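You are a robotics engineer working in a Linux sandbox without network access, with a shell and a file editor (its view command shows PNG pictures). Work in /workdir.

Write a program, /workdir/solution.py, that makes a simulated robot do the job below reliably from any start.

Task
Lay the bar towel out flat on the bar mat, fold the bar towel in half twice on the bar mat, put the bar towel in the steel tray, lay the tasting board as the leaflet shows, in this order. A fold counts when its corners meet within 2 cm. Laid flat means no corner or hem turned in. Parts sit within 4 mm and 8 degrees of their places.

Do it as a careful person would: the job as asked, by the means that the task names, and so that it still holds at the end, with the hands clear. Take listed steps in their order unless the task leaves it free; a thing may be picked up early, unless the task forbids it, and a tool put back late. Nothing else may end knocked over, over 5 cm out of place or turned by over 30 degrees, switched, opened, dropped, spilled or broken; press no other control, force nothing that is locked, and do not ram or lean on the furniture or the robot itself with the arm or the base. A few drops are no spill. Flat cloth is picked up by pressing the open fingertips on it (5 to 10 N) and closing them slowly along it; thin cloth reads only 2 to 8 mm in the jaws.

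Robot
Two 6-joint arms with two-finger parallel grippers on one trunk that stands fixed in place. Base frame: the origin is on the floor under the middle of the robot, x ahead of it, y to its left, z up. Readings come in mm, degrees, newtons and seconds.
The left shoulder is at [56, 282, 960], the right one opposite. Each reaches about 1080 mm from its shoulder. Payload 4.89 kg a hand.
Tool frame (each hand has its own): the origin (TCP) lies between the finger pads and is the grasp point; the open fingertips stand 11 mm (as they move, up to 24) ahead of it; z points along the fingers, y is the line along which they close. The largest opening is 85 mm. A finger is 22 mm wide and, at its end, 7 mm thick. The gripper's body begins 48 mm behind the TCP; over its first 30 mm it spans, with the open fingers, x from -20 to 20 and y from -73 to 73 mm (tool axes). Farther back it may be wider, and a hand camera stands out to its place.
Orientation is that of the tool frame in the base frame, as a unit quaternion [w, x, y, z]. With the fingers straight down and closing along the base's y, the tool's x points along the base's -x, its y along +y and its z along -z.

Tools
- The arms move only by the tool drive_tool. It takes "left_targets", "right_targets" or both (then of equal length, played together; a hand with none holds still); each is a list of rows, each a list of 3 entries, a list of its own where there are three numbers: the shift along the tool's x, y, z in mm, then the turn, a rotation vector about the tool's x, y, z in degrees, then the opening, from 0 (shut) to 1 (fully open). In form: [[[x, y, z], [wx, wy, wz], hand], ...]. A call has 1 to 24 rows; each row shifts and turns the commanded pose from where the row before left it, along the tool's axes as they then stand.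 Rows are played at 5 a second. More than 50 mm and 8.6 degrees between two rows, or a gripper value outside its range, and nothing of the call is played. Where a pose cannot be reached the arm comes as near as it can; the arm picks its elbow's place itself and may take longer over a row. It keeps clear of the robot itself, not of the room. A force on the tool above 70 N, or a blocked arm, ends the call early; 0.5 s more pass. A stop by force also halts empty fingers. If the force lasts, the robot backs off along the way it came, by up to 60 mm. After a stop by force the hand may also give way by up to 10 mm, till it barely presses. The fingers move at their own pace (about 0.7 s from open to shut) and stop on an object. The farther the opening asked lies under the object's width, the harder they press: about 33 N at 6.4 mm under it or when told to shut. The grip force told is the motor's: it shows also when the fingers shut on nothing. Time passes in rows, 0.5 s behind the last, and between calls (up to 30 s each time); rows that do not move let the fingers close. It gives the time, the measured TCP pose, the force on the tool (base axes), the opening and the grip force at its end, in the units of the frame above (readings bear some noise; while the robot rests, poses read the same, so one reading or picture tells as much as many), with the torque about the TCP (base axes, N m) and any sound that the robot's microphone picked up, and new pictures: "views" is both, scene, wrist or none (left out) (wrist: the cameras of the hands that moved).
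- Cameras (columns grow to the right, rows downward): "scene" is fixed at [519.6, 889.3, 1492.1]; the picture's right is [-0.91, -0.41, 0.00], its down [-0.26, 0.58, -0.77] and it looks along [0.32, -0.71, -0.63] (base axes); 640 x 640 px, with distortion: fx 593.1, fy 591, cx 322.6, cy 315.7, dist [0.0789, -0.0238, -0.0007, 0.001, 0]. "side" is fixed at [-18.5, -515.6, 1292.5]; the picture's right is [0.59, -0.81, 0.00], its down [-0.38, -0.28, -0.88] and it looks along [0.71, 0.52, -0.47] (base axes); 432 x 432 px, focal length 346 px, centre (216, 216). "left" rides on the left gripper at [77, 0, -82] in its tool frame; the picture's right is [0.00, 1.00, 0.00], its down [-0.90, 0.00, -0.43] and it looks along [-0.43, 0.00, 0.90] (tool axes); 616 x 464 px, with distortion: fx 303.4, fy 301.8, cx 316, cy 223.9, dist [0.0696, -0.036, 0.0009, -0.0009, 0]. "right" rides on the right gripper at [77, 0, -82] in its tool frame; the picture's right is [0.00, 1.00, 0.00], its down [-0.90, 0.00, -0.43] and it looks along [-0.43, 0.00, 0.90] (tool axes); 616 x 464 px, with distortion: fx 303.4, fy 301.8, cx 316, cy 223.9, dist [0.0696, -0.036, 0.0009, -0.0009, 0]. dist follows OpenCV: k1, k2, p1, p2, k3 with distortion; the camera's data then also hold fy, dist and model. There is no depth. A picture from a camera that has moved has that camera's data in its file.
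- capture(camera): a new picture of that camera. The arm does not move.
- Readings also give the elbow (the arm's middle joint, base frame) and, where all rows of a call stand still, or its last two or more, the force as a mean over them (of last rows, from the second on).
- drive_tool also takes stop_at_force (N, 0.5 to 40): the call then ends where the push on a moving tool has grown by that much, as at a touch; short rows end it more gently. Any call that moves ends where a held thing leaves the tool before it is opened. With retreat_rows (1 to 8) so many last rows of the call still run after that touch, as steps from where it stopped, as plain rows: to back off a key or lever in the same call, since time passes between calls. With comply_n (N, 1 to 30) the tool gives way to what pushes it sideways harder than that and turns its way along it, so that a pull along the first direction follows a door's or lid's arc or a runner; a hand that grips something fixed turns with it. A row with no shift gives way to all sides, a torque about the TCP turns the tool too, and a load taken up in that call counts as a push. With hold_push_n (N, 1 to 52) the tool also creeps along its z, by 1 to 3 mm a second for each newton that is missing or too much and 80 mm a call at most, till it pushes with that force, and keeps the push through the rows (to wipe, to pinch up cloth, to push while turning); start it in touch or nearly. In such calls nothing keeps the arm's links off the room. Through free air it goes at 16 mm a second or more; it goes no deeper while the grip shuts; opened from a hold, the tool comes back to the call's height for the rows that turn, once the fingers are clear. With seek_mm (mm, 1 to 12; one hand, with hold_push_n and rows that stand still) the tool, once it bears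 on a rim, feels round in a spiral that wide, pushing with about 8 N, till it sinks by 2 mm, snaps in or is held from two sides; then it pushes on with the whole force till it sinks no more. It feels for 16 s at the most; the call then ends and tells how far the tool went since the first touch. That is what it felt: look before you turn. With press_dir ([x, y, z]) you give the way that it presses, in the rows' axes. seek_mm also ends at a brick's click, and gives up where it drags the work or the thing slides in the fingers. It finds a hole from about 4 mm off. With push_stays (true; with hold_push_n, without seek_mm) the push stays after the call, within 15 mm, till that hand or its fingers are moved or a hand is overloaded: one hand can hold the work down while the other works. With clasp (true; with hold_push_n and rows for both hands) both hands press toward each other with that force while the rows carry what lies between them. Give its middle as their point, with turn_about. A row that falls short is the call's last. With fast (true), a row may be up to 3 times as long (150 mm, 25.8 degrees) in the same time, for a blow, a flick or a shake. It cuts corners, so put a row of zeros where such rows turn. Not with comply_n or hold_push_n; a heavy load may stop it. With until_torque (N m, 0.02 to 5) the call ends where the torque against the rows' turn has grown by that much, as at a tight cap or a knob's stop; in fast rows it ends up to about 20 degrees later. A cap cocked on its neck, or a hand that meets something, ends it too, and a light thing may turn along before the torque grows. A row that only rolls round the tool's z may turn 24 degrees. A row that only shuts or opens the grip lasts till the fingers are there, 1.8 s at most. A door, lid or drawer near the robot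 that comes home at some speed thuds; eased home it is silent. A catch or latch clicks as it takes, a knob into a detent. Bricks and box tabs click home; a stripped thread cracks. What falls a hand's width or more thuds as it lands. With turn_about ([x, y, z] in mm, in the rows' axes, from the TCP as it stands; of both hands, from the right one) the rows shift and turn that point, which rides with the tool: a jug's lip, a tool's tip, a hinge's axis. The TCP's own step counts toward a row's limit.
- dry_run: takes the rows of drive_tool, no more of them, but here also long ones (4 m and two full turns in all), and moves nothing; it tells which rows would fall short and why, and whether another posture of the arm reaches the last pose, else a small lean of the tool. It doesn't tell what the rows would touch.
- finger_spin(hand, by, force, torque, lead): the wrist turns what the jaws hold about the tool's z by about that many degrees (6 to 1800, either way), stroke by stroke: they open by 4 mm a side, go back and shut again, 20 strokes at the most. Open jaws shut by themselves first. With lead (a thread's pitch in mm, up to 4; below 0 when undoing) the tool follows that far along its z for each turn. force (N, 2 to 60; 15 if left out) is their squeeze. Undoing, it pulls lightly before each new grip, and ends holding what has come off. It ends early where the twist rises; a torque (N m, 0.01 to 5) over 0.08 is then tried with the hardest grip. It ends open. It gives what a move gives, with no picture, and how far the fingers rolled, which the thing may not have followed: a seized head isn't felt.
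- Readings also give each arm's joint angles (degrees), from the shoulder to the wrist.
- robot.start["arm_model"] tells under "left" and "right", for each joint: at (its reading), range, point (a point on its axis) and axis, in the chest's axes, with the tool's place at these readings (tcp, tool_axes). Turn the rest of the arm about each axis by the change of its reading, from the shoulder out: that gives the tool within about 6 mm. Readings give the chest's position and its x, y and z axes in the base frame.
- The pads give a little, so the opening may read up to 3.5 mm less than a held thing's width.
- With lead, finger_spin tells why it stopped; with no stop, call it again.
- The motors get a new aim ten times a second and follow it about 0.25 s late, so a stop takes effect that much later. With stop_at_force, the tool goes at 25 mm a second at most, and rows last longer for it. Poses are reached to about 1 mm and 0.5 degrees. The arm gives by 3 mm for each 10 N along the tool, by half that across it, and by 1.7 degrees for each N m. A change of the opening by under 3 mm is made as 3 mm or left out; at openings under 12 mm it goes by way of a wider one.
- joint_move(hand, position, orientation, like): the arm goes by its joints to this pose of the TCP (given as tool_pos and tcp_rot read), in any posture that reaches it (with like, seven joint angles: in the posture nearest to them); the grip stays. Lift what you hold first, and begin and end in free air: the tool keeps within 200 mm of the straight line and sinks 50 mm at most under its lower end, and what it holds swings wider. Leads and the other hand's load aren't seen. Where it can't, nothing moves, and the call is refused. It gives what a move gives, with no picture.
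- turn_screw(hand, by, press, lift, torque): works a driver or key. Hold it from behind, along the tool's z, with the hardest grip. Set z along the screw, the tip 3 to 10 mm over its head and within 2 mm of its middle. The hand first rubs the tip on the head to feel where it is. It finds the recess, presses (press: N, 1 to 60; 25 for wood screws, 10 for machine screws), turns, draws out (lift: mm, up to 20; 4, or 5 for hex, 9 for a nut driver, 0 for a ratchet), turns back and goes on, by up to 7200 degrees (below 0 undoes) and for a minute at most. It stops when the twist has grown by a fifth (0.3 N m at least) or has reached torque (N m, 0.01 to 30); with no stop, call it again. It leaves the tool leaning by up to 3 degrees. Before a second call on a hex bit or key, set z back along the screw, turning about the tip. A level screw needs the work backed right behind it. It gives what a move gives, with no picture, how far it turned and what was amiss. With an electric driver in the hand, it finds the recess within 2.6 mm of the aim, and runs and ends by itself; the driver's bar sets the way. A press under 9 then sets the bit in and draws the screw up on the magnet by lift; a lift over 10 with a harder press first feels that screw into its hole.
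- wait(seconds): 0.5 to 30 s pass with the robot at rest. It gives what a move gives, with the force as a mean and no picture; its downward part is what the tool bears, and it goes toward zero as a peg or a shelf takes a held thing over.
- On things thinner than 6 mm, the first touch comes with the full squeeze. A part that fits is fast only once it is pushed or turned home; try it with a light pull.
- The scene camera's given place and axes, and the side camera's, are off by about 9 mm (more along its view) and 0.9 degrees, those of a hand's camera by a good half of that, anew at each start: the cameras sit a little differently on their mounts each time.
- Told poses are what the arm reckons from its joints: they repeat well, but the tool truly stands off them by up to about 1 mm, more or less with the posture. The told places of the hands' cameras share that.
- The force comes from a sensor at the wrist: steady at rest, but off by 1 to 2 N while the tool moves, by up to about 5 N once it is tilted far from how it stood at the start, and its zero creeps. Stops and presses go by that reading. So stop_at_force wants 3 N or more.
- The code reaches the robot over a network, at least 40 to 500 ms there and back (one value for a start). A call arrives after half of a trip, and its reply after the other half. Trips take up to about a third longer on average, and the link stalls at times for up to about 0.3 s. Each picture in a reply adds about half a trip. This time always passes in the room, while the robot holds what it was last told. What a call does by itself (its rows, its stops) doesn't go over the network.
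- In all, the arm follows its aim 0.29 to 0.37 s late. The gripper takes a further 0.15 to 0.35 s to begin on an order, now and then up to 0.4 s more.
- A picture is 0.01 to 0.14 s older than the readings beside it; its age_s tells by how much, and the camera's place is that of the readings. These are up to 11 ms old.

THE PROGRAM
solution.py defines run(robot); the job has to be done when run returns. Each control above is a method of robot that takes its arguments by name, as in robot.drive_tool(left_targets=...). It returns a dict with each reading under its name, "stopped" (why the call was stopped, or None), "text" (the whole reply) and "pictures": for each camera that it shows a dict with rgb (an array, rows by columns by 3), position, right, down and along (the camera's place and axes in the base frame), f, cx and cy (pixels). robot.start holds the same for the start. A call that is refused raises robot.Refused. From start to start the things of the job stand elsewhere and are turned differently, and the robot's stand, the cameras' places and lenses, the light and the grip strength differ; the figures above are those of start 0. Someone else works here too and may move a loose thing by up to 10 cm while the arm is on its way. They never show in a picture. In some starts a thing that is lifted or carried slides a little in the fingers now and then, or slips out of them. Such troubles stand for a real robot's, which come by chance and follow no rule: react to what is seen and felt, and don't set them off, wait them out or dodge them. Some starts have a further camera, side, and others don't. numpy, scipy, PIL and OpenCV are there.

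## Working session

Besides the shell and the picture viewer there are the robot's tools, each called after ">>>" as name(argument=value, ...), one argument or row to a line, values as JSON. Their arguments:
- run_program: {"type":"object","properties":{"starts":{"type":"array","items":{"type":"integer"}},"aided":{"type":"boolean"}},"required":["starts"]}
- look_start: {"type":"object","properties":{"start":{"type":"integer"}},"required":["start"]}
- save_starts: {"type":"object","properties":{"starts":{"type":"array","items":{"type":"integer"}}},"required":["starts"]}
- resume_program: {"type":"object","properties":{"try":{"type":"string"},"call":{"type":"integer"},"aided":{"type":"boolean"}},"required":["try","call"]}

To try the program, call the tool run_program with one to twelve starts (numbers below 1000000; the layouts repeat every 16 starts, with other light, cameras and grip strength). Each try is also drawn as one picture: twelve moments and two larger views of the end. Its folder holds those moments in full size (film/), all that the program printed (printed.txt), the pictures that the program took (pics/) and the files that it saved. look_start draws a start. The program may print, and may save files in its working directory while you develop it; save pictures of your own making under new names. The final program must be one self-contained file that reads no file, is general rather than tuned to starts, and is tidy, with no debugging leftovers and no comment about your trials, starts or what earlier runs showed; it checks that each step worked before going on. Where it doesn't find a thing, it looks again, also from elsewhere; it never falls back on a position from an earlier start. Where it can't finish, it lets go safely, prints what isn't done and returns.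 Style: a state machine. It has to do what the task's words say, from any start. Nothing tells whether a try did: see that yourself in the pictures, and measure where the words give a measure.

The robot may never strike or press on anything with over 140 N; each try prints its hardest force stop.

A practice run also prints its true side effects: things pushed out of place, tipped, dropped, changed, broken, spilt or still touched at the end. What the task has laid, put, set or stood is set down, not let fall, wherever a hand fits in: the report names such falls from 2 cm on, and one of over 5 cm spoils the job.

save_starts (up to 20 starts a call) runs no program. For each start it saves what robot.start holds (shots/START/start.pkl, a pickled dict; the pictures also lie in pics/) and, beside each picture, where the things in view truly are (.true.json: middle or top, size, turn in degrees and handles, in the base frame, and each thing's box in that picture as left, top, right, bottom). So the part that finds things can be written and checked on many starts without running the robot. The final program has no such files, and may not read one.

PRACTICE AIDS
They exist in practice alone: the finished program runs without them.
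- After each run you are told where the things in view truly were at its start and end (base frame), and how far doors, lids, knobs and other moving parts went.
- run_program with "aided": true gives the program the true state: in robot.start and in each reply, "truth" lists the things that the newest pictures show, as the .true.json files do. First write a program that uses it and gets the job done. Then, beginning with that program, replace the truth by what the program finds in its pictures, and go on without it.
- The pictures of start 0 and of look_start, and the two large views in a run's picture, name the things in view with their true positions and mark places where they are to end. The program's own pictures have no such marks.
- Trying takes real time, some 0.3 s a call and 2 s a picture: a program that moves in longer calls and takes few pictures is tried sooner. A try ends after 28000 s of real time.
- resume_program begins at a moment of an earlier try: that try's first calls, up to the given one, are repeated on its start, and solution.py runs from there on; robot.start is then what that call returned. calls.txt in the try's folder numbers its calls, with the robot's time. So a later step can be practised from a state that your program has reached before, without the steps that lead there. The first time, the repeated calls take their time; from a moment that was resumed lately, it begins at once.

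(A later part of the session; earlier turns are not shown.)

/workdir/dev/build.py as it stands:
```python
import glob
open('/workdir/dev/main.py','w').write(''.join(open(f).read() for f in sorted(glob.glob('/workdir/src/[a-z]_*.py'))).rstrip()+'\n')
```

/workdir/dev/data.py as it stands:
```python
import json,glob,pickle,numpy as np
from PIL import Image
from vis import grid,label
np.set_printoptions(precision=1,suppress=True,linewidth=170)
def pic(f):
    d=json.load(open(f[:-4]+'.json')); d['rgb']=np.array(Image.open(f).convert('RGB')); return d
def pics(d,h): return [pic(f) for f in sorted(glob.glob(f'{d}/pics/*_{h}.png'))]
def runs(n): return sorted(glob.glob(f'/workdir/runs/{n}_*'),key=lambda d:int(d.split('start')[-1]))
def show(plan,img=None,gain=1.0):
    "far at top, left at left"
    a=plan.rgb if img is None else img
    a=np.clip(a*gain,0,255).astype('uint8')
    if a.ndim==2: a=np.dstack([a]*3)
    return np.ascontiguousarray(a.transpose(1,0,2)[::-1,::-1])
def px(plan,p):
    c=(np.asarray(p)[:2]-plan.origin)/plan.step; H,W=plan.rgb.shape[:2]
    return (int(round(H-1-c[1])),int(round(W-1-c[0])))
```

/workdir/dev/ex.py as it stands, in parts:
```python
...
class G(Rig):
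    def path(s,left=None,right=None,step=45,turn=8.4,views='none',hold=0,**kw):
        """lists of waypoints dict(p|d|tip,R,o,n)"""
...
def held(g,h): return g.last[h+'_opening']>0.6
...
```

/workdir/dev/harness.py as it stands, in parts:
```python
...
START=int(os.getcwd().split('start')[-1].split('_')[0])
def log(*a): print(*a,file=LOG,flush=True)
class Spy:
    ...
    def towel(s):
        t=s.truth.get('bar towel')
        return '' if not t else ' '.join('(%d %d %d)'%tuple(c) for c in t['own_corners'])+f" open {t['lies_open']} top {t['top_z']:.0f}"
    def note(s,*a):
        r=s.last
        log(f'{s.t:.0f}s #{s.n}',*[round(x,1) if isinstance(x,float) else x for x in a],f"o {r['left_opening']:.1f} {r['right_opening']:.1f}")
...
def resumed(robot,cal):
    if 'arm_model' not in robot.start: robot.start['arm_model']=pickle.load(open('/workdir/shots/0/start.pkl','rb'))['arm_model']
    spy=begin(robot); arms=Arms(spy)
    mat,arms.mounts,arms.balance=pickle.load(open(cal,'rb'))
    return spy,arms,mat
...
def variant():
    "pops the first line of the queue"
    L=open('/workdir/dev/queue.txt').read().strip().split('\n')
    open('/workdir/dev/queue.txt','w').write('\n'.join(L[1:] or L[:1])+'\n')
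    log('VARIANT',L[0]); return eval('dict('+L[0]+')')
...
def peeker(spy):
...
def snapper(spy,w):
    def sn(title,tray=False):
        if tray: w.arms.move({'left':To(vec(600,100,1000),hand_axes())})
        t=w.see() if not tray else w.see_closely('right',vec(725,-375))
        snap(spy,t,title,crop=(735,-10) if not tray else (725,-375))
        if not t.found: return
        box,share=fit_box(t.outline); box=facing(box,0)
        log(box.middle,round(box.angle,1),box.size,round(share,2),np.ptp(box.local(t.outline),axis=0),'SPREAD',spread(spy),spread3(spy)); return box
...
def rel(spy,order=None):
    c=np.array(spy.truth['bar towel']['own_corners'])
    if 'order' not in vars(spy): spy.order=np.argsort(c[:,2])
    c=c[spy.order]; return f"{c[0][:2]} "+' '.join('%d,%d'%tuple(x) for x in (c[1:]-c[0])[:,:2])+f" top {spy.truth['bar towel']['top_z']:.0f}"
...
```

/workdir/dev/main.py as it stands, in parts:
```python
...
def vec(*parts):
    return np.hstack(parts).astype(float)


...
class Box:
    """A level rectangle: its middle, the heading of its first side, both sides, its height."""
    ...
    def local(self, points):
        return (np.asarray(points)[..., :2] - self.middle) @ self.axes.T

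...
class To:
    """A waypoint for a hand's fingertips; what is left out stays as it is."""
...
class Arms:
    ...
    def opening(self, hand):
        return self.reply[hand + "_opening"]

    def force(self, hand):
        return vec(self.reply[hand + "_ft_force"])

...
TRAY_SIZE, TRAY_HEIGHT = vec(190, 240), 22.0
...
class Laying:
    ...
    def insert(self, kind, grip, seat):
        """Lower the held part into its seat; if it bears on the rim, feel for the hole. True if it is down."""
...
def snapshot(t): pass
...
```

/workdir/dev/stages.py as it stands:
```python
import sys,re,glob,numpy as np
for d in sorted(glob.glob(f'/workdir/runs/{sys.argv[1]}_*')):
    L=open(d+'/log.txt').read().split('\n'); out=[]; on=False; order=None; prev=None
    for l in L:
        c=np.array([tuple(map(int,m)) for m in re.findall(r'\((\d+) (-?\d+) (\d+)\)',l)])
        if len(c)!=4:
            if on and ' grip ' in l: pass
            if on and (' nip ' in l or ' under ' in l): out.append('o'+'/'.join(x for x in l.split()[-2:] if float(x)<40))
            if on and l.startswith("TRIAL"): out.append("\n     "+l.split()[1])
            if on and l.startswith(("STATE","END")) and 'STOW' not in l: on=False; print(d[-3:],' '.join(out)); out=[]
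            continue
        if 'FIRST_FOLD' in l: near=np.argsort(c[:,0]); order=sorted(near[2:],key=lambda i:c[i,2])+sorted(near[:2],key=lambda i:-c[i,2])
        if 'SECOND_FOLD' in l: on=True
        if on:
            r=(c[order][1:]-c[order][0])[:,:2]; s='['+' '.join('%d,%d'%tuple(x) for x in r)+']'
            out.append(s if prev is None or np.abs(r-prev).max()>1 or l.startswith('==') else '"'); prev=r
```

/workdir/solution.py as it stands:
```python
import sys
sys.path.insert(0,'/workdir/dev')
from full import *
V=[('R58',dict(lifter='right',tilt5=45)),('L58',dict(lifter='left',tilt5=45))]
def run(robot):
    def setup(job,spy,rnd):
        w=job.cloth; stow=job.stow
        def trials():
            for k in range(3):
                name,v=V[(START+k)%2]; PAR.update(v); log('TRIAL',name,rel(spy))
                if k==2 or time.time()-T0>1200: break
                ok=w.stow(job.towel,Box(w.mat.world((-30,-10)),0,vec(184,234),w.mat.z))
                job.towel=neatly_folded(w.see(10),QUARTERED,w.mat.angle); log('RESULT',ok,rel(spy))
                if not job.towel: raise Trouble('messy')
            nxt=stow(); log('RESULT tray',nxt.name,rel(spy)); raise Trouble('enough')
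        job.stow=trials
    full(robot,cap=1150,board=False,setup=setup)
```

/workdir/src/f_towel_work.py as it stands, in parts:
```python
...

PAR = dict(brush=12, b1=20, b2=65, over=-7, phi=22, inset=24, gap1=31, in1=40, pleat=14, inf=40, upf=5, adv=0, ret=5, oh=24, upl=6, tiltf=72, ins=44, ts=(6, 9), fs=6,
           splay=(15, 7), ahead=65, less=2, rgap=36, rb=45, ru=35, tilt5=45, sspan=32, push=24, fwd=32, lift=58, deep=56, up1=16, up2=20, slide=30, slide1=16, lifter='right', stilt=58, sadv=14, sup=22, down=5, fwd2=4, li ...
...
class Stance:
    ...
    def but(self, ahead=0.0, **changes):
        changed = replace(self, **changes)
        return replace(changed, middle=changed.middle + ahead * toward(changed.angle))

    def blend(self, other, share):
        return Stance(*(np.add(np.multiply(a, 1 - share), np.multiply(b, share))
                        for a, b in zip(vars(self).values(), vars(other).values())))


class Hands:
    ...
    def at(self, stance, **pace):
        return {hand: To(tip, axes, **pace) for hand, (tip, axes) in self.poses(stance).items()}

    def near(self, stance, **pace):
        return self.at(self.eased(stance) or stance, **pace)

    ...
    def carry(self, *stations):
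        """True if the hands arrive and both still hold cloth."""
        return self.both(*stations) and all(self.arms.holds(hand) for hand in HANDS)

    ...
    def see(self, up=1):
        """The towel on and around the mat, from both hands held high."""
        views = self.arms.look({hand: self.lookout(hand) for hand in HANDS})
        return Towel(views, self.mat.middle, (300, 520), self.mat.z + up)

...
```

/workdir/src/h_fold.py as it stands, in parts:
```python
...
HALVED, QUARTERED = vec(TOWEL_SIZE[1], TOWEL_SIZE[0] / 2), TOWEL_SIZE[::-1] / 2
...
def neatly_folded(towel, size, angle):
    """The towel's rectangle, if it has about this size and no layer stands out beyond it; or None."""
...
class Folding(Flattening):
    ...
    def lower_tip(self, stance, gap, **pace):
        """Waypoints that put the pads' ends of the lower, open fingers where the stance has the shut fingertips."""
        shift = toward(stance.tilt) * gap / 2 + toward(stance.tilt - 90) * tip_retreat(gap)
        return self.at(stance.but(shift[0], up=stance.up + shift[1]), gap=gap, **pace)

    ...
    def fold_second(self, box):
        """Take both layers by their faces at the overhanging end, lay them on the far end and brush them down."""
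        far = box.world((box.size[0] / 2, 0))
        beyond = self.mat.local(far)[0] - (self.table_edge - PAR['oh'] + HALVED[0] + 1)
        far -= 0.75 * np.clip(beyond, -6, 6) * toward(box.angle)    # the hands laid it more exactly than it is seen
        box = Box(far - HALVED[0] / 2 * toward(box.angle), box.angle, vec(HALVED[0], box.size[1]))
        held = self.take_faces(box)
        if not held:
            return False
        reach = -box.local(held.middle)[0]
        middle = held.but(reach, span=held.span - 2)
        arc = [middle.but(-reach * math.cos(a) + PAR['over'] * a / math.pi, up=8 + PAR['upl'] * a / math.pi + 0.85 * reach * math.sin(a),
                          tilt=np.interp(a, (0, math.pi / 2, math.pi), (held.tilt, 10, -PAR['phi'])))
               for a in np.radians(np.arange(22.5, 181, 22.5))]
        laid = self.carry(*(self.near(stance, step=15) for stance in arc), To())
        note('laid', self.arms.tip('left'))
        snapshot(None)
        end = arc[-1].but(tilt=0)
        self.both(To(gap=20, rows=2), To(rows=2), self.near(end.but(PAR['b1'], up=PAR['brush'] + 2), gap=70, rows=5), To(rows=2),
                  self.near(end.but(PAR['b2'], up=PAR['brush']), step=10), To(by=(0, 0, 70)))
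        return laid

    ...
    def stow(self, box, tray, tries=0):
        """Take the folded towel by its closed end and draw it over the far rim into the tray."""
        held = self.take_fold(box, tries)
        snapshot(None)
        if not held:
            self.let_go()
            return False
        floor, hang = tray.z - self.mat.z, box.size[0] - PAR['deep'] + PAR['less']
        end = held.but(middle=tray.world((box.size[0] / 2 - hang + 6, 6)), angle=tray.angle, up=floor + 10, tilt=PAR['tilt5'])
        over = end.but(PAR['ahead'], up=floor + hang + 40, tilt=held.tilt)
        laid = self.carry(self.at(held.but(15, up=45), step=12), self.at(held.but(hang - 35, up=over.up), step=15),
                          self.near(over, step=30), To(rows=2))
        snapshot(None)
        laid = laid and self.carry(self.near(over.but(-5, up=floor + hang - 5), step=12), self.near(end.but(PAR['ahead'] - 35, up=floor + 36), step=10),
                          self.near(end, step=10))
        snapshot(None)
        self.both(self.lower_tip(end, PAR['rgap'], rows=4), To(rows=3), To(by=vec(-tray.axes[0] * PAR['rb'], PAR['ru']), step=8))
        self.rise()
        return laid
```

```bash
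cd /workdir; cat dev/fold2.py; python3 dev/fold2.py 064; cat dev/harness.py
```

```text
import sys,re,glob,pickle,numpy as np
sys.path.insert(0,'/workdir/dev'); import main
def C(l): return np.array([tuple(map(int,m)) for m in re.findall(r'\((\d+) (-?\d+) (\d+)\)',l)])
for run in sys.argv[1:]:
  for d in sorted(glob.glob(f'/workdir/runs/{run}_*')):
    mat,mounts,_=pickle.load(open(d+'/cal.pkl','rb')); L=open(d+'/log.txt').read().split('\n')
    edge=float([l for l in L if l.startswith('edge')][0].split()[1])
    for i,l in enumerate(L):
        if re.match(r'== \d+ FIRST_FOLD',l):
            n=[float(x) for x in re.findall(r'-?[\d.]+',L[i-1].split('NEAT?')[1])]; c=C(l); o=np.argsort(c[:,0])
            rest=L[i+1:i+22]; laid=[x for x in rest if ' laid ' in x]; fin=[x for x in rest if re.match(r'== \d+ SECOND',x)]
            if not laid or not fin: continue
            f=C(fin[0]); p=re.findall(r'-?\d+',laid[0].split('laid')[1])[:3]
            print(d[-3:],f'mat {mat.middle[0]:.1f} z{mat.z:.1f} sx{mat.size[0]:.0f} edge {mat.middle[0]+edge:.1f} | box far {n[0]+n[3]/2:.1f} near {n[0]-n[3]/2:.1f} a{n[2]} | true far {c[o[2:],0]} near {c[o[:2],0]} z{c[o[:2],2]} | laid {p[0]} {p[2]} | top {f[o[:2],0]} bot {f[o[2:],0]} d {f[o[:2],0].mean()-f[o[2:],0].mean():.0f}')
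156 mat 798.8 z743.0 sx368 edge 589.6 | box far 819.0 near 573.0 a0.1 | true far [818 818] near [566 572] z[725 735] | laid 791 757 | top [819 821] bot [819 818] d 2
157 mat 800.0 z743.8 sx367 edge 590.4 | box far 822.0 near 572.0 a0.1 | true far [818 821] near [566 571] z[732 723] | laid 793 764 | top [836 831] bot [821 821] d 12
159 mat 801.3 z744.0 sx366 edge 590.2 | box far 823.5 near 574.5 a0.2 | true far [817 819] near [565 567] z[746 722] | laid 794 762 | top [835 826] bot [817 820] d 12
162 mat 801.4 z744.0 sx368 edge 589.9 | box far 823.5 near 574.5 a-0.1 | true far [816 818] near [566 571] z[724 730] | laid 794 758 | top [820 822] bot [817 820] d 2
163 mat 798.8 z743.7 sx369 edge 590.1 | box far 822.5 near 569.5 a0.7 | true far [818 819] near [563 568] z[729 734] | laid 791 757 | top [824 823] bot [817 818] d 6
165 mat 798.6 z743.6 sx366 edge 589.8 | box far 823.5 near 572.5 a-0.5 | true far [818 822] near [566 571] z[731 732] | laid 795 762 | top [838 823] bot [821 822] d 9
166 mat 799.0 z743.3 sx367 edge 589.6 | box far 821.5 near 572.5 a0.5 | true far [816 818] near [568 572] z[735 725] | laid 792 757 | top [821 820] bot [820 821] d 0
167 mat 801.3 z743.5 sx368 edge 590.1 | box far 823.0 near 575.0 a0.3 | true far [818 820] near [568 572] z[721 728] | laid 792 758 | top [821 821] bot [818 820] d 2
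import sys,os,time,pickle,random,traceback
import numpy as np, cv2
import main
from main import *
from data import show,px,label
from PIL import Image
np.set_printoptions(precision=0,suppress=True,linewidth=200)
LOG=open('log.txt','a'); CALLS=open('spy.txt','a'); T0=time.time()
START=int(os.getcwd().split('start')[-1].split('_')[0])
def log(*a): print(*a,file=LOG,flush=True)
class Spy:
    "logs replies and keeps the newest truth"
    def __init__(s,robot): s._r=robot; s.start=robot.start; s.Refused=robot.Refused; s.truth={}; s.t=0; s.n=0; s.last=robot.start; s._take(robot.start)
    def _take(s,r):
        if isinstance(r.get('truth'),list):
            for t in r['truth']: s.truth[t['name']]=t
        if 'left_tool_pos' in r: s.last=r
        s.t=r.get('time',s.t)
    def __getattr__(s,k):
        f=getattr(s._r,k)
        def call(**kw):
            r=f(**kw); s.n+=1; s._take(r)
            ex=[l for l in r['text'].split('\n') if l and not l.startswith(('stops so far','hardest press','time','left_','right_','chest','left joints','right joints')) and 'as was asked' not in l]
            if k!='capture': print(s.n,f"{s.t:.1f}",k,*[f"{h[0]} {np.array(r[h+'_tool_pos'])} o{r[h+'_opening']:.1f} g{r[h+'_grip_force']:.0f} f{np.array(r[h+'_ft_force'])}" for h in HANDS],r['stopped'] or '',file=CALLS,flush=True)
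            if ex and k!='capture': log(f'   !! {s.n}',' | '.join(ex)[:260])
            return r
        return call
    def towel(s):
        t=s.truth.get('bar towel')
        return '' if not t else ' '.join('(%d %d %d)'%tuple(c) for c in t['own_corners'])+f" open {t['lies_open']} top {t['top_z']:.0f}"
    def note(s,*a):
        r=s.last
        log(f'{s.t:.0f}s #{s.n}',*[round(x,1) if isinstance(x,float) else x for x in a],f"o {r['left_opening']:.1f} {r['right_opening']:.1f}")
def draw(t,title='',truth=None,gain=1.3,crop=None):
    im=show(t.plan,gain=gain)
    if t.found:
        for c in t.corners:
            cv2.circle(im,px(t.plan,c.point),3,(255,0,255),1); q=px(t.plan,c.tip); label(im,f'{c.clean:.2f}',(q[0]-15,q[1]-6),(255,255,255),0.5)
    if truth:
        for c in truth['own_corners']: cv2.circle(im,px(t.plan,c),2,(255,0,0),-1)
    if crop is not None:
        q=px(t.plan,crop); im=np.ascontiguousarray(im[max(q[1]-200,0):q[1]+200,max(q[0]-240,0):q[0]+240])
    return label(im,title,(3,15),s=0.55)
N=[0]
def snap(spy,t,title,crop=(795,-10)):
    Image.fromarray(draw(t,f'{START} {N[0]} {title}',spy.truth.get('bar towel'),crop=crop)).save(f'top{N[0]:02d}.png'); 
    log(f'== {N[0]} {title} t{spy.t:.0f} #{spy.n} real{time.time()-T0:.0f}',spy.towel()); N[0]+=1
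def begin(robot):
    spy=Spy(robot); main.note=spy.note
    return spy
def resumed(robot,cal):
    if 'arm_model' not in robot.start: robot.start['arm_model']=pickle.load(open('/workdir/shots/0/start.pkl','rb'))['arm_model']
    spy=begin(robot); arms=Arms(spy)
    mat,arms.mounts,arms.balance=pickle.load(open(cal,'rb'))
    return spy,arms,mat
def facing(box,angle):
    "the same box, its first side the one nearest to this heading"
    k=round(wrap(angle-box.angle)/90)
    return Box(box.middle,wrap(box.angle+90*k),box.size[::-1] if k%2 else box.size,box.z)

def variant():
    "pops the first line of the queue"
    L=open('/workdir/dev/queue.txt').read().strip().split('\n')
    open('/workdir/dev/queue.txt','w').write('\n'.join(L[1:] or L[:1])+'\n')
    log('VARIANT',L[0]); return eval('dict('+L[0]+')')
def spread(spy):
    c=np.array(spy.truth['bar towel']['own_corners'])[:,:2]
    return round(max(length(a-b) for a in c for b in c))
def spread3(spy):
    c=np.array(spy.truth['bar towel']['own_corners'])
    return round(max(length(a-b) for a in c for b in c))
def peeker(spy):
    def peek(t=None):
        ims=[]
        for h in HANDS:
            im=Image.fromarray(np.clip(spy.capture(camera=h)['pictures'][h]['rgb']*1.3,0,255).astype(np.uint8)).crop((116,160,516,460))
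            ims.append(np.array(im.rotate(90 if h=='left' else -90,expand=True)))
        Image.fromarray(np.hstack(ims)).save(f'peek{spy.n:03d}.png')
        log('peek',spy.towel())
    return peek
def snapper(spy,w):
    def sn(title,tray=False):
        if tray: w.arms.move({'left':To(vec(600,100,1000),hand_axes())})
        t=w.see() if not tray else w.see_closely('right',vec(725,-375))
        snap(spy,t,title,crop=(735,-10) if not tray else (725,-375))
        if not t.found: return
        box,share=fit_box(t.outline); box=facing(box,0)
        log(box.middle,round(box.angle,1),box.size,round(share,2),np.ptp(box.local(t.outline),axis=0),'SPREAD',spread(spy),spread3(spy)); return box
    return sn
def rel(spy,order=None):
    c=np.array(spy.truth['bar towel']['own_corners'])
    if 'order' not in vars(spy): spy.order=np.argsort(c[:,2])
    c=c[spy.order]; return f"{c[0][:2]} "+' '.join('%d,%d'%tuple(x) for x in (c[1:]-c[0])[:,:2])+f" top {spy.truth['bar towel']['top_z']:.0f}"
def side_look(spy,w,point,hand='left',yaw=-90,up=14,back=95,lean=40):
    "a low view of a point"
    tip=vec(point[:2]-back*toward(yaw),w.mat.z+up)
    w.arms.move({hand:To(tip+(0,0,120),hand_axes(yaw,lean),85)})
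    v=w.arms.look({hand:(tip,hand_axes(yaw,lean))})[0]; u=v.project(vec(point[:2],w.mat.z+8)).astype(int)
    Image.fromarray(np.clip(v.rgb*1.3,0,255).astype(np.uint8)).crop((u[0]-150,u[1]-100,u[0]+150,u[1]+100)).rotate(180).resize((600,400),Image.BICUBIC).save(f'peek{spy.n:03d}.png')
    w.arms.move({hand:To(by=(0,0,120))})
```

```bash
cd /workdir; for s in 157 159 165 162; do echo == $s; grep -n -A12 "== .* FIRST_FOLD" runs/064_start$s/log.txt | tail -14 | cut -c1-220; n=$(grep " laid " runs/064_start$s/log.txt | head -1 | sed 's/.*#\([0-9]*\).*/\1/'); awk -v n=$n '$1>=n-2 && $1<=n+2' runs/064_start$s/spy.txt; done
```

```text
== 157
62:== 11 FIRST_FOLD t426 #128 real1129 (821 64 745) (571 62 723) (566 65 732) (818 62 754) open 0.5 top 756
63-SPREAD 6
64-STATE SECOND_FOLD t426 #128 real1129
65-426s #128 depth 23.2 o 85.1 84.8
66-   at 132 (821 64 745) (572 60 761) (570 64 764) (818 62 754) open 0.5 top 764
67-442s #134 grip 24.4 16.2 o 2.9 2.9
68-445s #135 grip 24.6 24.4 o 2.9 2.9
69-   at 135 (821 64 745) (570 59 758) (565 63 761) (818 62 754) open 0.5 top 761
70-452s #137 laid [793.  45. 764.] o 2.9 2.9
71-   at 137 (821 64 745) (801 58 786) (802 62 786) (819 62 754) open 0.23 top 786
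72-462s #139 NEAT? [769. -16.] -1.9 [124. 163.] 96 [127. 171.] [4. 2. 2. 2.] o 84.0 84.5
73-== 12 SECOND_FOLD t462 #139 real1233 (821 64 745) (831 59 753) (836 63 745) (821 63 747) open 0.26 top 767
74-SPREAD 15 15
135 444.6 drive_tool l [570.  49. 759.] o2.9 g25 f[2. 1. 3.] r [570. -85. 760.] o2.9 g24 f[3. 1. 2.] 
136 450.2 drive_tool l [794.  49. 803.] o2.9 g25 f[ 1. -1. -0.] r [795. -84. 801.] o2.9 g25 f[ 0.  0. -0.] 
137 451.5 drive_tool l [802.  48. 786.] o2.9 g25 f[ 2. -3. 12.] r [802. -84. 779.] o2.9 g25 f[-1.  0.  0.] 
138 458.2 drive_tool l [857.  48. 844.] o70.1 g0 f[ 1. -0.  0.] r [858. -83. 849.] o70.4 g0 f[ 0.  0. -0.] 
139 461.5 drive_tool l [ 721.  130. 1138.] o84.0 g0 f[0. 0. 1.] r [ 719. -150. 1137.] o84.5 g0 f[ 0.  0. -1.] 
== 159
39:== 8 FIRST_FOLD t256 #87 real716 (819 64 748) (565 59 746) (567 60 722) (817 61 746) open 0.5 top 755
40-SPREAD 4
41-STATE SECOND_FOLD t256 #87 real716
42-256s #87 depth 22.9 o 84.8 85.1
43-   at 91 (819 64 748) (575 53 775) (570 58 760) (817 61 746) open 0.5 top 775
44-276s #93 grip 3.6 12.1 o 3.2 2.9
45-278s #94 grip 27.8 28.1 o 2.9 2.9
46-   at 94 (819 64 748) (567 57 760) (572 59 757) (817 61 746) open 0.5 top 761
47-285s #96 laid [794.  43. 762.] o 2.6 2.9
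48-   at 96 (820 64 747) (804 56 783) (802 58 782) (817 62 745) open 0.23 top 785
49-294s #98 NEAT? [769. -18.] -1.0 [126. 163.] 93 [132. 171.] [6. 1. 1. 4.] o 85.1 85.1
50-== 9 SECOND_FOLD t294 #98 real804 (820 64 747) (835 58 745) (826 59 755) (817 62 745) open 0.26 top 766
51-SPREAD 18 18
94 277.8 drive_tool l [568.  47. 759.] o2.9 g28 f[-2. -2.  4.] r [569. -86. 760.] o2.9 g28 f[-2. -2.  0.] 
95 283.3 drive_tool l [795.  47. 803.] o2.9 g27 f[-1. -0. -0.] r [796. -84. 803.] o2.9 g28 f[0. 0. 1.] 
96 284.6 drive_tool l [804.  46. 784.] o2.6 g28 f[ 0. -2.  8.] r [803. -84. 780.] o2.9 g28 f[1. 0. 1.] 
97 291.2 drive_tool l [857.  47. 845.] o70.1 g0 f[-0.  0.  0.] r [858. -84. 850.] o70.1 g0 f[-0. -0.  0.] 
98 294.3 drive_tool l [ 720.  131. 1138.] o85.1 g0 f[-0.  0. -0.] r [ 720. -149. 1138.] o85.1 g0 f[ 0. -0. -0.] 
== 165
44:== 8 FIRST_FOLD t299 #89 real801 (822 61 746) (571 61 732) (566 64 731) (818 63 746) open 0.51 top 754
45-SPREAD 6
46-STATE SECOND_FOLD t299 #89 real801
47-299s #89 depth 22.8 o 84.8 85.1
48-   at 93 (822 61 746) (573 60 757) (566 62 759) (818 63 746) open 0.52 top 759
49-   !! 94 stopped in row 8 (right hand): the held thing left the tool; the commanded pose is now the measured one
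50-317s #95 grip 34.7 35.0 o 2.4 2.4
51-   at 95 (822 61 746) (572 59 757) (564 60 761) (818 63 746) open 0.51 top 761
52-324s #97 laid [795.  41. 762.] o 2.4 2.4
53-   at 97 (822 61 745) (803 56 781) (806 56 786) (821 61 749) open 0.25 top 786
54-334s #99 NEAT? [765. -22.] -3.2 [127. 164.] 94 [133. 169.] [1. 1. 1. 3.] o 84.5 85.1
55-== 9 SECOND_FOLD t334 #99 real875 (822 61 745) (823 59 750) (838 57 750) (821 62 746) open 0.26 top 769
56-SPREAD 18 18
95 317.0 drive_tool l [569.  47. 760.] o2.4 g35 f[ 1. -1.  2.] r [568. -85. 760.] o2.4 g35 f[-2. -4. -3.] 
96 322.6 drive_tool l [796.  44. 803.] o2.4 g34 f[-0.  0.  0.] r [795. -86. 803.] o2.4 g34 f[0. 1. 0.] 
97 324.1 drive_tool l [804.  44. 784.] o2.4 g34 f[ 3. -2. 10.] r [801. -86. 780.] o2.4 g35 f[0. 1. 0.] 
98 330.6 drive_tool l [857.  42. 845.] o70.4 g0 f[ 1. -0. -0.] r [858. -86. 850.] o70.1 g0 f[-0.  1. -0.] 
99 333.8 drive_tool l [ 718.  129. 1138.] o84.5 g0 f[0. 0. 0.] r [ 718. -152. 1137.] o85.1 g0 f[-0.  0. -0.] 
== 162
32:== 6 FIRST_FOLD t246 #71 real681 (566 61 724) (816 60 745) (818 63 746) (571 62 730) open 0.49 top 753
33-SPREAD 5
34-STATE SECOND_FOLD t246 #71 real681
35-246s #71 depth 22.9 o 85.3 85.3
36-   at 75 (575 58 766) (816 60 745) (818 63 746) (576 59 768) open 0.49 top 768
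37-   !! 77 stopped in row 4 (left hand): the held thing left the tool; the commanded pose is now the measured one
38-263s #77 grip 40.1 31.0 o 2.3 2.3
39-   at 77 (572 58 758) (816 60 745) (818 63 746) (572 59 759) open 0.48 top 760
40-271s #79 laid [794.  42. 758.] o 2.3 2.3
41-   at 79 (801 56 779) (817 60 745) (820 62 747) (801 57 775) open 0.25 top 779
42-279s #81 NEAT? [759. -20.] 0.2 [127. 164.] 96 [129. 171.] [4. 3. 2. 1.] o 85.3 84.5
43-== 7 SECOND_FOLD t279 #81 real778 (820 60 752) (817 60 745) (820 63 746) (822 59 750) open 0.25 top 763
44-SPREAD 5 8
77 263.3 drive_tool l [570.  46. 760.] o2.3 g40 f[-2.  2.  5.] r [568. -88. 760.] o2.3 g31 f[ 4.  1. -2.] stopped in row 4 (left hand): the held thing left the tool; the commanded pose is now the measured one
78 269.1 drive_tool l [795.  44. 803.] o2.3 g39 f[-1. -0. -2.] r [795. -87. 804.] o2.3 g40 f[-1.  1. -1.] 
79 270.7 drive_tool l [803.  45. 780.] o2.3 g40 f[-1. -0. -2.] r [802. -87. 781.] o2.3 g40 f[-2.  1. -2.] 
80 276.1 drive_tool l [858.  44. 849.] o70.5 g0 f[ 1.  0. -2.] r [858. -87. 849.] o70.5 g0 f[ 0.  0. -1.] 
81 279.4 drive_tool l [ 722.  130. 1139.] o85.3 g0 f[-0.  0. -1.] r [ 722. -151. 1139.] o84.5 g0 f[-1.  0. -0.] 
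```

```bash
cd /workdir; python3 dev/stages.py 064 | cut -c1-200; for s in 157 165 166; do echo == $s; grep -n -A60 "TRIAL" runs/064_start$s/log.txt | grep -E " at |RESULT|TRIAL|tray" | cut -c1-160; done; grep -n "TRAY" src/i_things.py
```

```text
156 [1,1 3,-8 1,1] 
     R58 o3.2 [1,1 -2,-9 -2,0] o4.3/3.2 [2,2 -7,-6 -9,3] [2,2 -10,-6 -11,3] o4.3/4.0 " [2,-1 20,-10 20,-1] [8,2 -5,-6 -7,2] [7,2 -7,-6 -8,1] 
     L58 o2.9 [7,2 -8,-6 -11,1] o2.9/3.2 [6,3 -10,-7 -13,0] " o4.3/3.2 [5,3 -8,-11 -9,-6] [0,3 31,-4 37,2] [8,5 -9,-5 -12,3] [9,5 -10,-5 -12,3] 
     R58 o4.7 [8,4 -14,-4 -16,3] o4.3/4.7 [10,4 -12,-4 -14,2] [9,5 -13,-2 -14,3] o4.3/4.0 " [8,6 27,-2 47,3] [11,6 -7,-6 -9,0] [21,4 1,-8 -1,-3]
157 [0,-1 15,-1 10,-5] 
     L58 o2.4 [-1,-2 15,-1 -3,1] o2.4/3.5 [-3,-3 14,-2 -3,1] [-3,-5 12,-4 1,-2] o5.1/3.5 [-9,-3 7,-1 -5,0] [2,9 15,9 16,10] [-36,9 -16,11 -33,13] [-35,9 -15,11 -29,13] [-35,9 -15,11 -29,13]
159 [3,2 18,-4 9,-3] 
     L58 o10.9 [3,2 19,-3 1,2] o10.9/3.8 " [4,3 19,-3 3,1] o4.5/3.8 " [3,4 1,-4 14,4] [4,2 16,-5 1,3] [5,2 16,-5 3,3] 
     R58 o3.2 " o4.5/3.2 " [5,4 17,-3 3,5] o4.5/4.5 " [3,5 1,-5 16,6] [2,6 16,-3 5,6] [3,7 16,-2 4,6] 
     L58 o3.2 " o3.2/3.8 " [5,6 15,-3 4,4] o4.5/3.8 [4,6 15,-3 2,4] [5,8 3,-4 17,7] [2,7 13,-2 3,5] [2,7 11,-4 2,4]
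162 [3,3 5,-1 3,0] 
     R58 o3.1 [3,2 7,-1 6,1] o4.7/3.1 " " o4.7/4.7 " [4,6 22,2 25,8] [4,6 7,3 5,5] [5,6 8,2 6,4] 
     L58 o3.1 " o3.1/3.6 [5,6 6,2 3,4] [7,4 9,1 7,2] o4.4/3.6 " [6,6 24,5 25,7] [5,5 5,1 2,3] [5,5 6,1 2,3] 
     R58 o2.9 [6,5 7,1 3,5] o4.4/2.9 " " o4.4/3.6 " [3,8 18,3 17,8] [9,6 12,1 8,4] [9,6 12,1 7,3]
163 [-1,-1 5,-6 6,-9] 
     L58 o2.8 [-1,-1 6,-5 8,-8] o2.8/3.9 [-1,-1 5,-5 6,-7] [1,-2 7,-6 8,-8] o4.8/3.9 " [7,2 21,-2 38,3] [4,5 11,-1 9,2] [4,5 12,-2 9,2] 
     R58 o3.1 " o4.5/3.1 " " o4.5/5.3 " [9,7 25,1 42,8] [4,10 9,3 7,9] [4,9 9,1 8,6] 
     L58 o3.1 " o3.1/3.9 [4,9 9,1 6,5] [5,6 10,-1 8,3] o4.5/3.6 " [11,8 20,0 32,8] [6,5 10,-1 8,3] [6,6 10,-1 7,3]
165 [1,-1 2,-3 17,-5] 
     L58 o2.4 [0,-2 -2,-3 18,-5] o2.4/3.5 " [-1,-1 1,-4 19,-5] o6.7/3.5 [-1,-1 2,-6 19,-6] [-2,0 28,1 32,3] [6,-4 -4,-4 16,-3] [5,-4 -2,-4 16,-4] 
     R58 o2.9 [2,-3 -1,-4 15,-4] o4.0/2.9 [2,-3 -3,-3 15,-4] [2,-4 -4,-3 13,-3] o4.0/4.5 " [-5,-1 23,4 23,4] [4,-6 -4,-3 13,-2] [4,-7 -4,-4 13,-3] 
     L58 o2.4 [4,-6 -12,-1 12,-2] o2.4/4.0 [4,-7 -14,-1 11,-2] [1,-5 -13,-1 10,-3] o4.5/4.0 [2,-5 -10,-2 11,-3] [-3,0 26,4 21,4] [-31,-6 -10,-3 9,-3] [-31,-5 -13,-2 8,-4] [-31,-5 -13,-2 8,-4]
166 [-1,3 0,0 -1,2] 
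     R58 o2.3 [0,1 2,-4 2,-3] o4.3/2.3 [0,1 2,-4 -1,-1] [0,2 -1,-2 -3,0] o4.3/5.2 " [1,4 25,-4 41,-2] [6,4 0,-3 -1,-1] [6,3 -11,-5 -12,-4] 
     L58 o2.9 [5,4 -14,-5 -15,-4] o2.9/4.9 " [6,2 -8,-12 -8,-11] o4.3/3.2 [6,2 -12,-11 -13,-11] [2,5 15,-6 36,-5] [13,6 -6,-4 -8,-3] [14,5 -7,-3 -8,-1]
167 [2,0 3,-3 3,-4] 
     L58 o2.3 " o2.3/4.4 " [6,-1 7,-5 7,-5] o5.3/4.4 " [0,3 28,1 28,3] [5,6 4,3 2,5] [5,5 4,2 2,4]
== 157
76:TRIAL L58 [821.  64.] 15,-1 0,-1 10,-5 top 767
77-468s #142 tray [723.7, -374.5, 739.8, -0.4] 81 o 84.0 84.5
80-   at 150 (821 65 745) (818 66 752) (836 64 745) (820 63 747) open 0.22 top 808
83-   at 153 (820 64 745) (817 65 753) (834 62 745) (817 61 747) open 0.22 top 794
84-   at 155 (821 63 745) (822 61 752) (833 59 745) (818 58 747) open 0.21 top 804
88-   at 158 (821 63 745) (816 63 752) (828 62 745) (812 60 747) open 0.21 top 804
89-   at 159 (811 -301 768) (827 -291 822) (826 -292 799) (813 -292 811) open 0.17 top 881
90-   at 160 (805 -299 745) (772 -286 753) (789 -288 746) (769 -290 746) open 0.22 top 790
97-RESULT tray FLATTEN [ 811. -299.] -15,11 -35,9 -29,13 top 769
== 165
58:TRIAL L58 [822.  61.] -1,1 1,-2 16,-4 top 769
61-   at 107 (822 61 745) (820 60 751) (840 58 746) (822 63 747) open 0.22 top 810
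64-   at 110 (822 61 745) (819 60 751) (839 58 748) (821 63 746) open 0.24 top 791
65-   at 112 (818 60 745) (820 57 750) (838 56 749) (819 61 747) open 0.23 top 809
68-   at 114 (818 60 745) (821 55 750) (838 55 749) (819 61 747) open 0.23 top 806
69-   at 115 (840 64 787) (870 65 816) (874 67 795) (842 64 798) open 0.19 top 890
70-   at 116 (834 66 745) (824 66 750) (844 67 750) (828 70 745) open 0.23 top 795
74-RESULT True [835.  66.] -5,4 -7,0 11,0 top 769
75:TRIAL R58 [835.  66.] -5,4 -7,0 11,0 top 769
78-   at 127 (834 67 745) (831 66 750) (847 66 750) (832 70 746) open 0.22 top 807
81-   at 130 (834 67 745) (829 67 750) (847 66 749) (832 70 745) open 0.24 top 795
82-   at 133 (833 67 745) (827 68 752) (844 68 745) (831 71 746) open 0.23 top 811
85-   at 135 (833 67 745) (827 68 752) (844 68 745) (831 71 746) open 0.23 top 811
86-   at 136 (839 68 791) (867 73 821) (867 73 799) (844 69 799) open 0.17 top 892
87-   at 137 (832 67 745) (824 70 750) (841 71 750) (828 73 745) open 0.23 top 797
91-RESULT True [833.  67.] -4,7 -8,3 9,4 top 768
92:TRIAL L58 [833.  67.] -4,7 -8,3 9,4 top 768
93-466s #143 tray [723.6, -375.9, 739.6, -0.3] 86 o 84.8 84.8
96-   at 151 (833 68 745) (817 73 752) (841 72 749) (829 74 745) open 0.23 top 812
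99-   at 154 (833 67 745) (815 73 751) (840 72 749) (829 74 745) open 0.24 top 793
100-   at 156 (829 68 745) (815 72 750) (838 70 751) (828 73 745) open 0.23 top 813
103-   at 158 (829 68 745) (817 71 750) (838 70 750) (827 73 745) open 0.23 top 806
104-   at 159 (795 -290 789) (824 -286 825) (819 -286 798) (798 -290 797) open 0.18 top 893
105-   at 160 (752 -290 745) (773 -287 751) (792 -287 749) (783 -284 745) open 0.22 top 801
112-RESULT tray FLATTEN [ 758. -289.] 31,5 18,3 39,1 top 776
== 166
61:TRIAL R58 [821.  59.] -1,3 0,0 -1,2 top 760
64-   at 121 (820 61 748) (822 56 749) (822 57 752) (820 60 746) open 0.2 top 809
67-   at 124 (820 61 749) (822 56 749) (819 59 753) (820 60 747) open 0.23 top 790
68-   at 127 (820 62 749) (819 58 750) (817 60 752) (820 60 747) open 0.21 top 804
73-   at 132 (820 62 749) (819 58 750) (817 60 752) (820 60 747) open 0.21 top 804
74-   at 133 (838 72 775) (862 64 798) (878 66 810) (837 68 774) open 0.16 top 883
75-   at 134 (839 70 751) (833 63 754) (832 65 758) (833 66 750) open 0.22 top 789
79-RESULT True [833.  67.] 6,3 -11,-5 -12,-4 top 767
80:TRIAL L58 [833.  67.] 6,3 -11,-5 -12,-4 top 767
81-444s #140 tray [723.8, -376.5, 739.3, 0.0] 87 o 85.3 85.3
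84-   at 148 (837 71 751) (818 62 752) (817 63 753) (832 67 750) open 0.23 top 810
89-   at 154 (837 71 752) (817 61 753) (816 62 754) (832 67 750) open 0.27 top 797
90-   at 156 (836 69 750) (822 55 754) (822 56 755) (830 67 749) open 0.24 top 813
93-   at 158 (836 69 750) (818 56 753) (817 56 755) (830 67 749) open 0.24 top 812
94-   at 159 (793 -286 785) (806 -297 811) (827 -296 830) (791 -291 784) open 0.18 top 895
95-   at 160 (793 -287 754) (774 -297 755) (772 -296 756) (780 -293 754) open 0.24 top 799
99-RESULT tray LEAFLET [ 789. -295.] 14,5 -7,-3 -8,-1 top 765
9:TRAY_SIZE, TRAY_HEIGHT = vec(190, 240), 22.0
83:TRAY = edges_of([rectangle(TRAY_SIZE, TRAY_HEIGHT)], 10)
```

```bash
cd /workdir; ls -lt old | head; for d in $(ls -dt old/src_* | head -3); do echo == $d; grep -A22 "def stow" $d/h_fold.py; done; cat runs/063_start152/solution.py; cat dev/see.sh
```

```text
total 44
drwxr-xr-x 2 agent agent  4096 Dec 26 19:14 src_1914
drwxr-xr-x 2 agent agent  4096 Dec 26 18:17 src_1820
drwxr-xr-x 2 agent agent  4096 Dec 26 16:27 src_1627
drwxr-xr-x 2 agent agent  4096 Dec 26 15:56 src_1556
-rw-r--r-- 1 agent agent  4978 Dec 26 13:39 h_fold_scoop.py
-rw-r--r-- 1 agent agent  4919 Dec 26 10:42 g_fold.py
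-rw-r--r-- 1 agent agent 11734 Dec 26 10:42 f_towel_work.py
== old/src_1914
    def stow(self, box, tray, tries=0):
        """Take the folded towel by its closed end and draw it over the far rim into the tray."""
        held = self.take_fold(box, tries)
        snapshot(None)
        if not held:
            self.let_go()
            return False
        floor, hang = tray.z - self.mat.z, box.size[0] - PAR['deep']
        end = Stance(tray.world((box.size[0] / 2 - hang + 6, 0)), tray.angle, held.span - 1, floor + 9, (10, 5), PAR['tilt5'])
        rim = end.but(tray.size[0] / 2 - tray.local(end.middle)[0], splay=(22, 4), tilt=50)
        laid = self.carry(self.at(held.but(20, up=45, span=end.span), step=12), self.at(held.but(65, up=hang + 50, tilt=45, span=end.span), step=15),
                          self.near(rim.but(45, up=floor + hang + 50), step=30), To(rows=2),
                          self.near(rim.but(40, up=floor + hang + 20), step=15),
                          self.near(rim.but(-5, up=floor + hang - 16), step=12),
                          self.near(end.but(28, up=floor + 28), step=15), self.near(end, step=10))
        snapshot(None)
        self.both(To(gap=26, rows=3), To(rows=3), To(by=vec(-tray.axes[0] * 25, 25), step=8))
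        self.rise()
        return laid


== old/src_1820
    def stow(self, box, tray):
        """Take the folded towel by its closed end and draw it over the far rim into the tray."""
        held = self.take_fold(box)
        snapshot(None)
        if not held:
            self.let_go()
            return False
        floor, hang = tray.z - self.mat.z, box.size[0] - PAR['deep']
        end = Stance(tray.world((box.size[0] / 2 - hang + 6, 0)), tray.angle, held.span - 1, floor + 9, (10, 5), PAR['tilt5'])
        rim = end.but(tray.size[0] / 2 - tray.local(end.middle)[0], splay=(22, 4), tilt=50)
        laid = self.carry(self.at(held.but(20, up=45, span=end.span), step=12), self.at(held.but(65, up=hang + 50, tilt=45, span=end.span), step=15),
                          self.near(rim.but(45, up=floor + hang + 50), step=30), To(rows=2),
                          self.near(rim.but(40, up=floor + hang + 20), step=15),
                          self.near(rim.but(-5, up=floor + hang - 16), step=12),
                          self.near(end.but(28, up=floor + 28), step=15), self.near(end, step=10))
        snapshot(None)
        self.both(To(gap=26, rows=3), To(rows=3), To(by=vec(-tray.axes[0] * 25, 25), step=8))
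        self.rise()
        return laid


== old/src_1627
    def stow(self, box, tray):
        """Take the folded towel by its closed end and draw it over the far rim into the tray."""
        held = self.take_fold(box)
        snapshot(None)
        if not held:
            self.let_go()
            return False
        floor, hang = tray.z - self.mat.z, box.size[0] - PAR['deep']
        end = Stance(tray.world((box.size[0] / 2 - hang + 6, 0)), tray.angle, held.span - 1, floor + 9, (10, 5), PAR['tilt5'])
        rim = end.but(tray.size[0] / 2 - tray.local(end.middle)[0], splay=(22, 4), tilt=50)
        laid = self.carry(self.at(held.but(20, up=45, span=end.span), step=12), self.at(held.but(65, up=hang + 50, tilt=45, span=end.span), step=15),
                          self.near(rim.but(45, up=floor + hang + 50), step=30), To(rows=2),
                          self.near(rim.but(40, up=floor + hang + 20), step=15),
                          self.near(rim.but(-5, up=floor + hang - 16), step=12),
                          self.near(end.but(28, up=floor + 28), step=15), self.near(end, step=10))
        snapshot(None)
        self.both(To(gap=26, rows=3), To(rows=3), To(by=vec(-tray.axes[0] * 25, 25), step=8))
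        self.rise()
        return laid


import sys
sys.path.insert(0,'/workdir/dev')
from harness import *
def run(robot):
    d=f'/workdir/runs/{"060" if START>143 else "045"}_start{START}'
    spy,arms,mat=resumed(robot,d+'/cal.pkl')
    w=Folding(arms,mat); w.table_edge=590-mat.middle[0]
    PAR.update(variant())
    pk=peeker(spy); sn=snapper(spy,w)
    def peek(t=None): pk(); log('  ',spy.n,rel(spy),arms.opening('left'),arms.opening('right'))
    box=sn('fold2'); log(rel(spy))
    sfa=w.shut_from_above
    def sfa2(held,hands=HANDS):
        ok=sfa(held,hands); peek(); return ok
    w.shut_from_above=sfa2
    main.snapshot=peek; log(w.stow(box,Box(vec(725,-375),0,vec(184,234),744))); sn('tray',True); log(rel(spy))
cd /workdir; d=$(ls -d runs/*/ | tail -1); grep -v ^peek $d/log.txt | sed -E 's/; the commanded.*//' | cut -c1-170; [ -n "$1" ] && cat $d/spy.txt | cut -c1-130; ls $d/peek* >/dev/null 2>&1 && python3 dev/mont.py -c 3 -s 1 $(ls $d/peek* $d/top0[1-9].png 2>/dev/null); date
```

```bash
cd /workdir; ls runs | sed 's/_start.*//' | uniq -c | tail -22 | tr '\n' ' '; echo; python3 dev/stages.py 060 | cut -c1-220;  python3 dev/stages.py 059 | cut -c1-220
```

```text
     12 043      12 044      12 045       1 046       1 047       1 048       1 049       1 050       1 051       1 052       1 053       1 054       1 055       1 056       1 057      12 058       1 059      12 060       1 061       1 062       1 063      12 064 
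144 [1,1 -1,-2 -4,-1] 
     Rs o3.1 [2,0 1,-2 0,0] o5.2/3.1 " [3,1 4,-1 1,1] o5.2/4.0 " " [4,0 2,-1 -1,2] 
     Lf o7.9 [4,0 3,-1 -6,2] o8.4/4.3 " " o6.0/4.3 [5,0 2,-1 -7,4] [6,0 4,-1 -1,2] [6,0 4,-2 -1,2]
146 [3,3 21,-4 17,0] 
     Rf o4.4 [1,2 20,-4 2,1] o4.4/4.4 [4,2 19,-1 -3,4] [7,1 21,-1 0,3] o4.4/12.5 " [22,-12 17,0 -4,6] [21,-12 16,1 -4,6] 
     Ls o4.4 [28,-13 18,1 -3,5] o4.4/4.7 " " o4.7/4.7 " [26,-5 17,4 0,7] [26,-7 17,4 0,10] 
     Rs o2.3 [30,-11 19,3 1,9] o5.2/2.3 [32,-12 19,4 0,9] [39,-14 21,5 2,8] o5.2/3.6 " [33,-17 20,1 3,6] [32,-18 19,1 2,6]
147 [0,0 18,-8 5,-3]
149 [-1,-1 2,2 -3,0] 
     Ls o2.8 [-1,-1 -1,3 -7,1] o2.8/3.6 " " o4.8/3.6 [0,-2 -1,3 -10,2] [4,-2 1,3 -12,1] [5,-3 4,2 -8,0] 
     Rf o3.2 [5,-2 -3,-3 -18,-5] o4.4/3.2 [4,-2 -8,-1 -23,-3] [4,-2 -6,-1 -21,-3] o4.4/3.6 " [-4,24 -15,27 -29,26] [-2,24 -13,27 -26,27]
150 [-20,28 -20,20 -2,23] 
     Rf o3.2 [-20,27 -28,21 -17,28] o4.0/2.9 [-21,28 -27,23 -19,30] [-22,28 -30,22 -22,25] o4.0/3.6 [-21,31 -31,24 -23,27] [-18,36 -34,29 -24,29] [-17,36 -33,29 -23,31]
151 [-3,-5 21,-10 14,-6] 
     Lf o3.1 [-9,-5 12,-5 -5,-3] o3.1/3.1 [-8,-4 14,-6 0,-4] [-4,-5 18,-8 6,-5] o12.1/3.1 [-3,-5 20,-9 6,-4] [2,-3 16,-3 0,1] [3,-3 17,-3 1,1] 
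     Rs o12.1 [4,-3 19,-2 3,1] o9.6/11.5 [4,-3 20,-3 3,3] [4,-3 20,-2 2,5] o4.0/3.7 " [9,-5 19,-2 1,3] [9,-5 20,-2 3,2] 
     Ls o3.1 [10,-5 17,1 -12,4] o3.1/4.3 [10,-5 18,1 -6,5] [10,-6 18,-1 -3,4] o4.3/4.3 [9,-6 11,0 -9,6] [4,-3 10,1 -9,3] [5,-4 10,1 -8,3]
152 [-9,-4 -16,0 -16,0] 
     Rs o3.7 [-9,-5 -17,-2 -16,-2] o11.6/3.7 [-9,-5 -19,-1 -20,0] [-11,-3 -21,0 -21,1] o11.6/12.2 " [-19,7 -30,4 -29,6] [-19,6 -30,4 -30,6]
155 [-4,-3 15,-8 6,-6] 
     Lf o11.8 [-20,0 -1,-1 -11,1] o11.8/4.1 [-18,1 1,-2 -8,1] " o10.4/4.1 [-26,4 -3,1 -12,3] [-24,-2 -9,5 -17,9] [-24,-1 -8,5 -13,8] 
     Rf o4.4 [-29,3 -6,1 -13,5] o4.8/3.7 [-28,4 -8,2 -18,8] [-32,4 -9,2 -13,7] o4.8/14.1 " [-37,19 -21,13 -30,20] [-36,20 -19,13 -29,20]
```

```bash
cd /workdir; cp -r src old/src_2100; python3 - <<'E'
import re
p='src/h_fold.py'; s=open(p).read()
old=s[s.index("        reach = -box.local(held.middle)[0]\n"):s.index("        note('laid'")]
new='''        reach = -box.local(held.middle)[0]
        end = held.but(2 * reach + PAR['over'], span=held.span - 2, up=PAR['upe'], tilt=-PAR['phi'])
        above = end.but(-PAR['lb'], up=PAR['lu'])
        arc = [held.blend(above, a / math.pi).but(middle=held.blend(above, (1 - math.cos(a)) / 2).middle,
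                                                  tilt=np.interp(a, (0, math.pi / 2, math.pi), (held.tilt, 10, end.tilt)))
               for a in np.radians(np.arange(22.5, 181, 22.5))]
        arc = [stance.but(up=stance.up + PAR['arch'] * reach * math.sin(math.pi * k / 8)) for k, stance in enumerate(arc, 1)]
        laid = self.carry(*(self.near(stance, step=15) for stance in arc), self.near(end.but(-5, up=21), rows=2),
                          self.near(end, rows=2), To())
'''
s=s.replace(old,new).replace("end = arc[-1].but(tilt=0)","end = end.but(tilt=0)")
old=s[s.index("        over = end.but(PAR['ahead']"):s.index("        snapshot(None)\n        self.both(self.lower_tip(end, PAR['rgap']")]
new='''        rim = end.but(TRAY_SIZE[0] / 2 - tray.local(end.middle)[0], tilt=held.tilt)
        over = rim.but(20, up=floor + hang + 45)
        laid = self.carry(self.at(held.but(15, up=45), step=12), self.at(held.but(hang - 35, up=over.up), step=15),
                          self.near(over, step=30), To(rows=2))
        snapshot(None)
        laid = laid and self.carry(self.near(rim.but(15, up=floor + hang + 2), step=12),
                                   self.near(rim.but(-35, up=floor + hang - 12), step=12),
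                                   self.near(rim.but(-65, up=floor + 34, tilt=50), step=10), self.near(end, step=10))
'''
s=s.replace(old,new)
open(p,'w').write(s)
p='src/f_towel_work.py'; s=open(p).read()
s=s.replace("PAR = dict(","PAR = dict(upe=14, lb=14, lu=28, arch=0.8, ")
open(p,'w').write(s)
E
python3 dev/build.py; cat > solution.py <<'E'
import sys
sys.path.insert(0,'/workdir/dev')
from harness import *
BOX={165:(822.0,-0.5),157:(822.0,0.1),159:(823.5,0.2)}
def run(robot):
    d=f'/workdir/runs/064_start{START}'
    spy,arms,mat=resumed(robot,d+'/cal.pkl')
    w=Folding(arms,mat); w.table_edge=float([l for l in open(d+'/log.txt') if l.startswith('edge')][0].split()[1])
    V=variant(); PAR.update(V)
    pk=peeker(spy); sn=snapper(spy,w)
    def peek(t=None): log('  ',spy.n,spy.towel(),arms.opening('left'),arms.force('left'))
    box=neatly_folded(w.see(),HALVED,mat.angle)
    main.snapshot=lambda t: peek()
    both=w.both
    def both2(*st,**kw):
        if len(st)==6 and isinstance(st[0],To) and st[0].gap==20:
            for a,b in ((0,2),(2,4),(4,6)): r=both(*st[a:b]); peek()
            return r
        return both(*st,**kw)
    w.both=both2
    w.fold_second(box); box=sn('fold2'); log(rel(spy))
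    if not V.get('stow',1): return
    def peek2(t=None): log('  ',spy.n,rel(spy),arms.opening('left'),arms.opening('right'))
    main.snapshot=peek2; log(w.stow(box,Box(vec(725,-375),0,vec(184,234),744))); sn('tray',True); log(rel(spy))
E
echo "stow=1" > dev/queue.txt; grep -n "STATE SECOND" runs/064_start1{57,59,65}/log.txt
```

```text
runs/064_start157/log.txt:64:STATE SECOND_FOLD t426 #128 real1129
runs/064_start159/log.txt:41:STATE SECOND_FOLD t256 #87 real716
runs/064_start165/log.txt:46:STATE SECOND_FOLD t299 #89 real801
```

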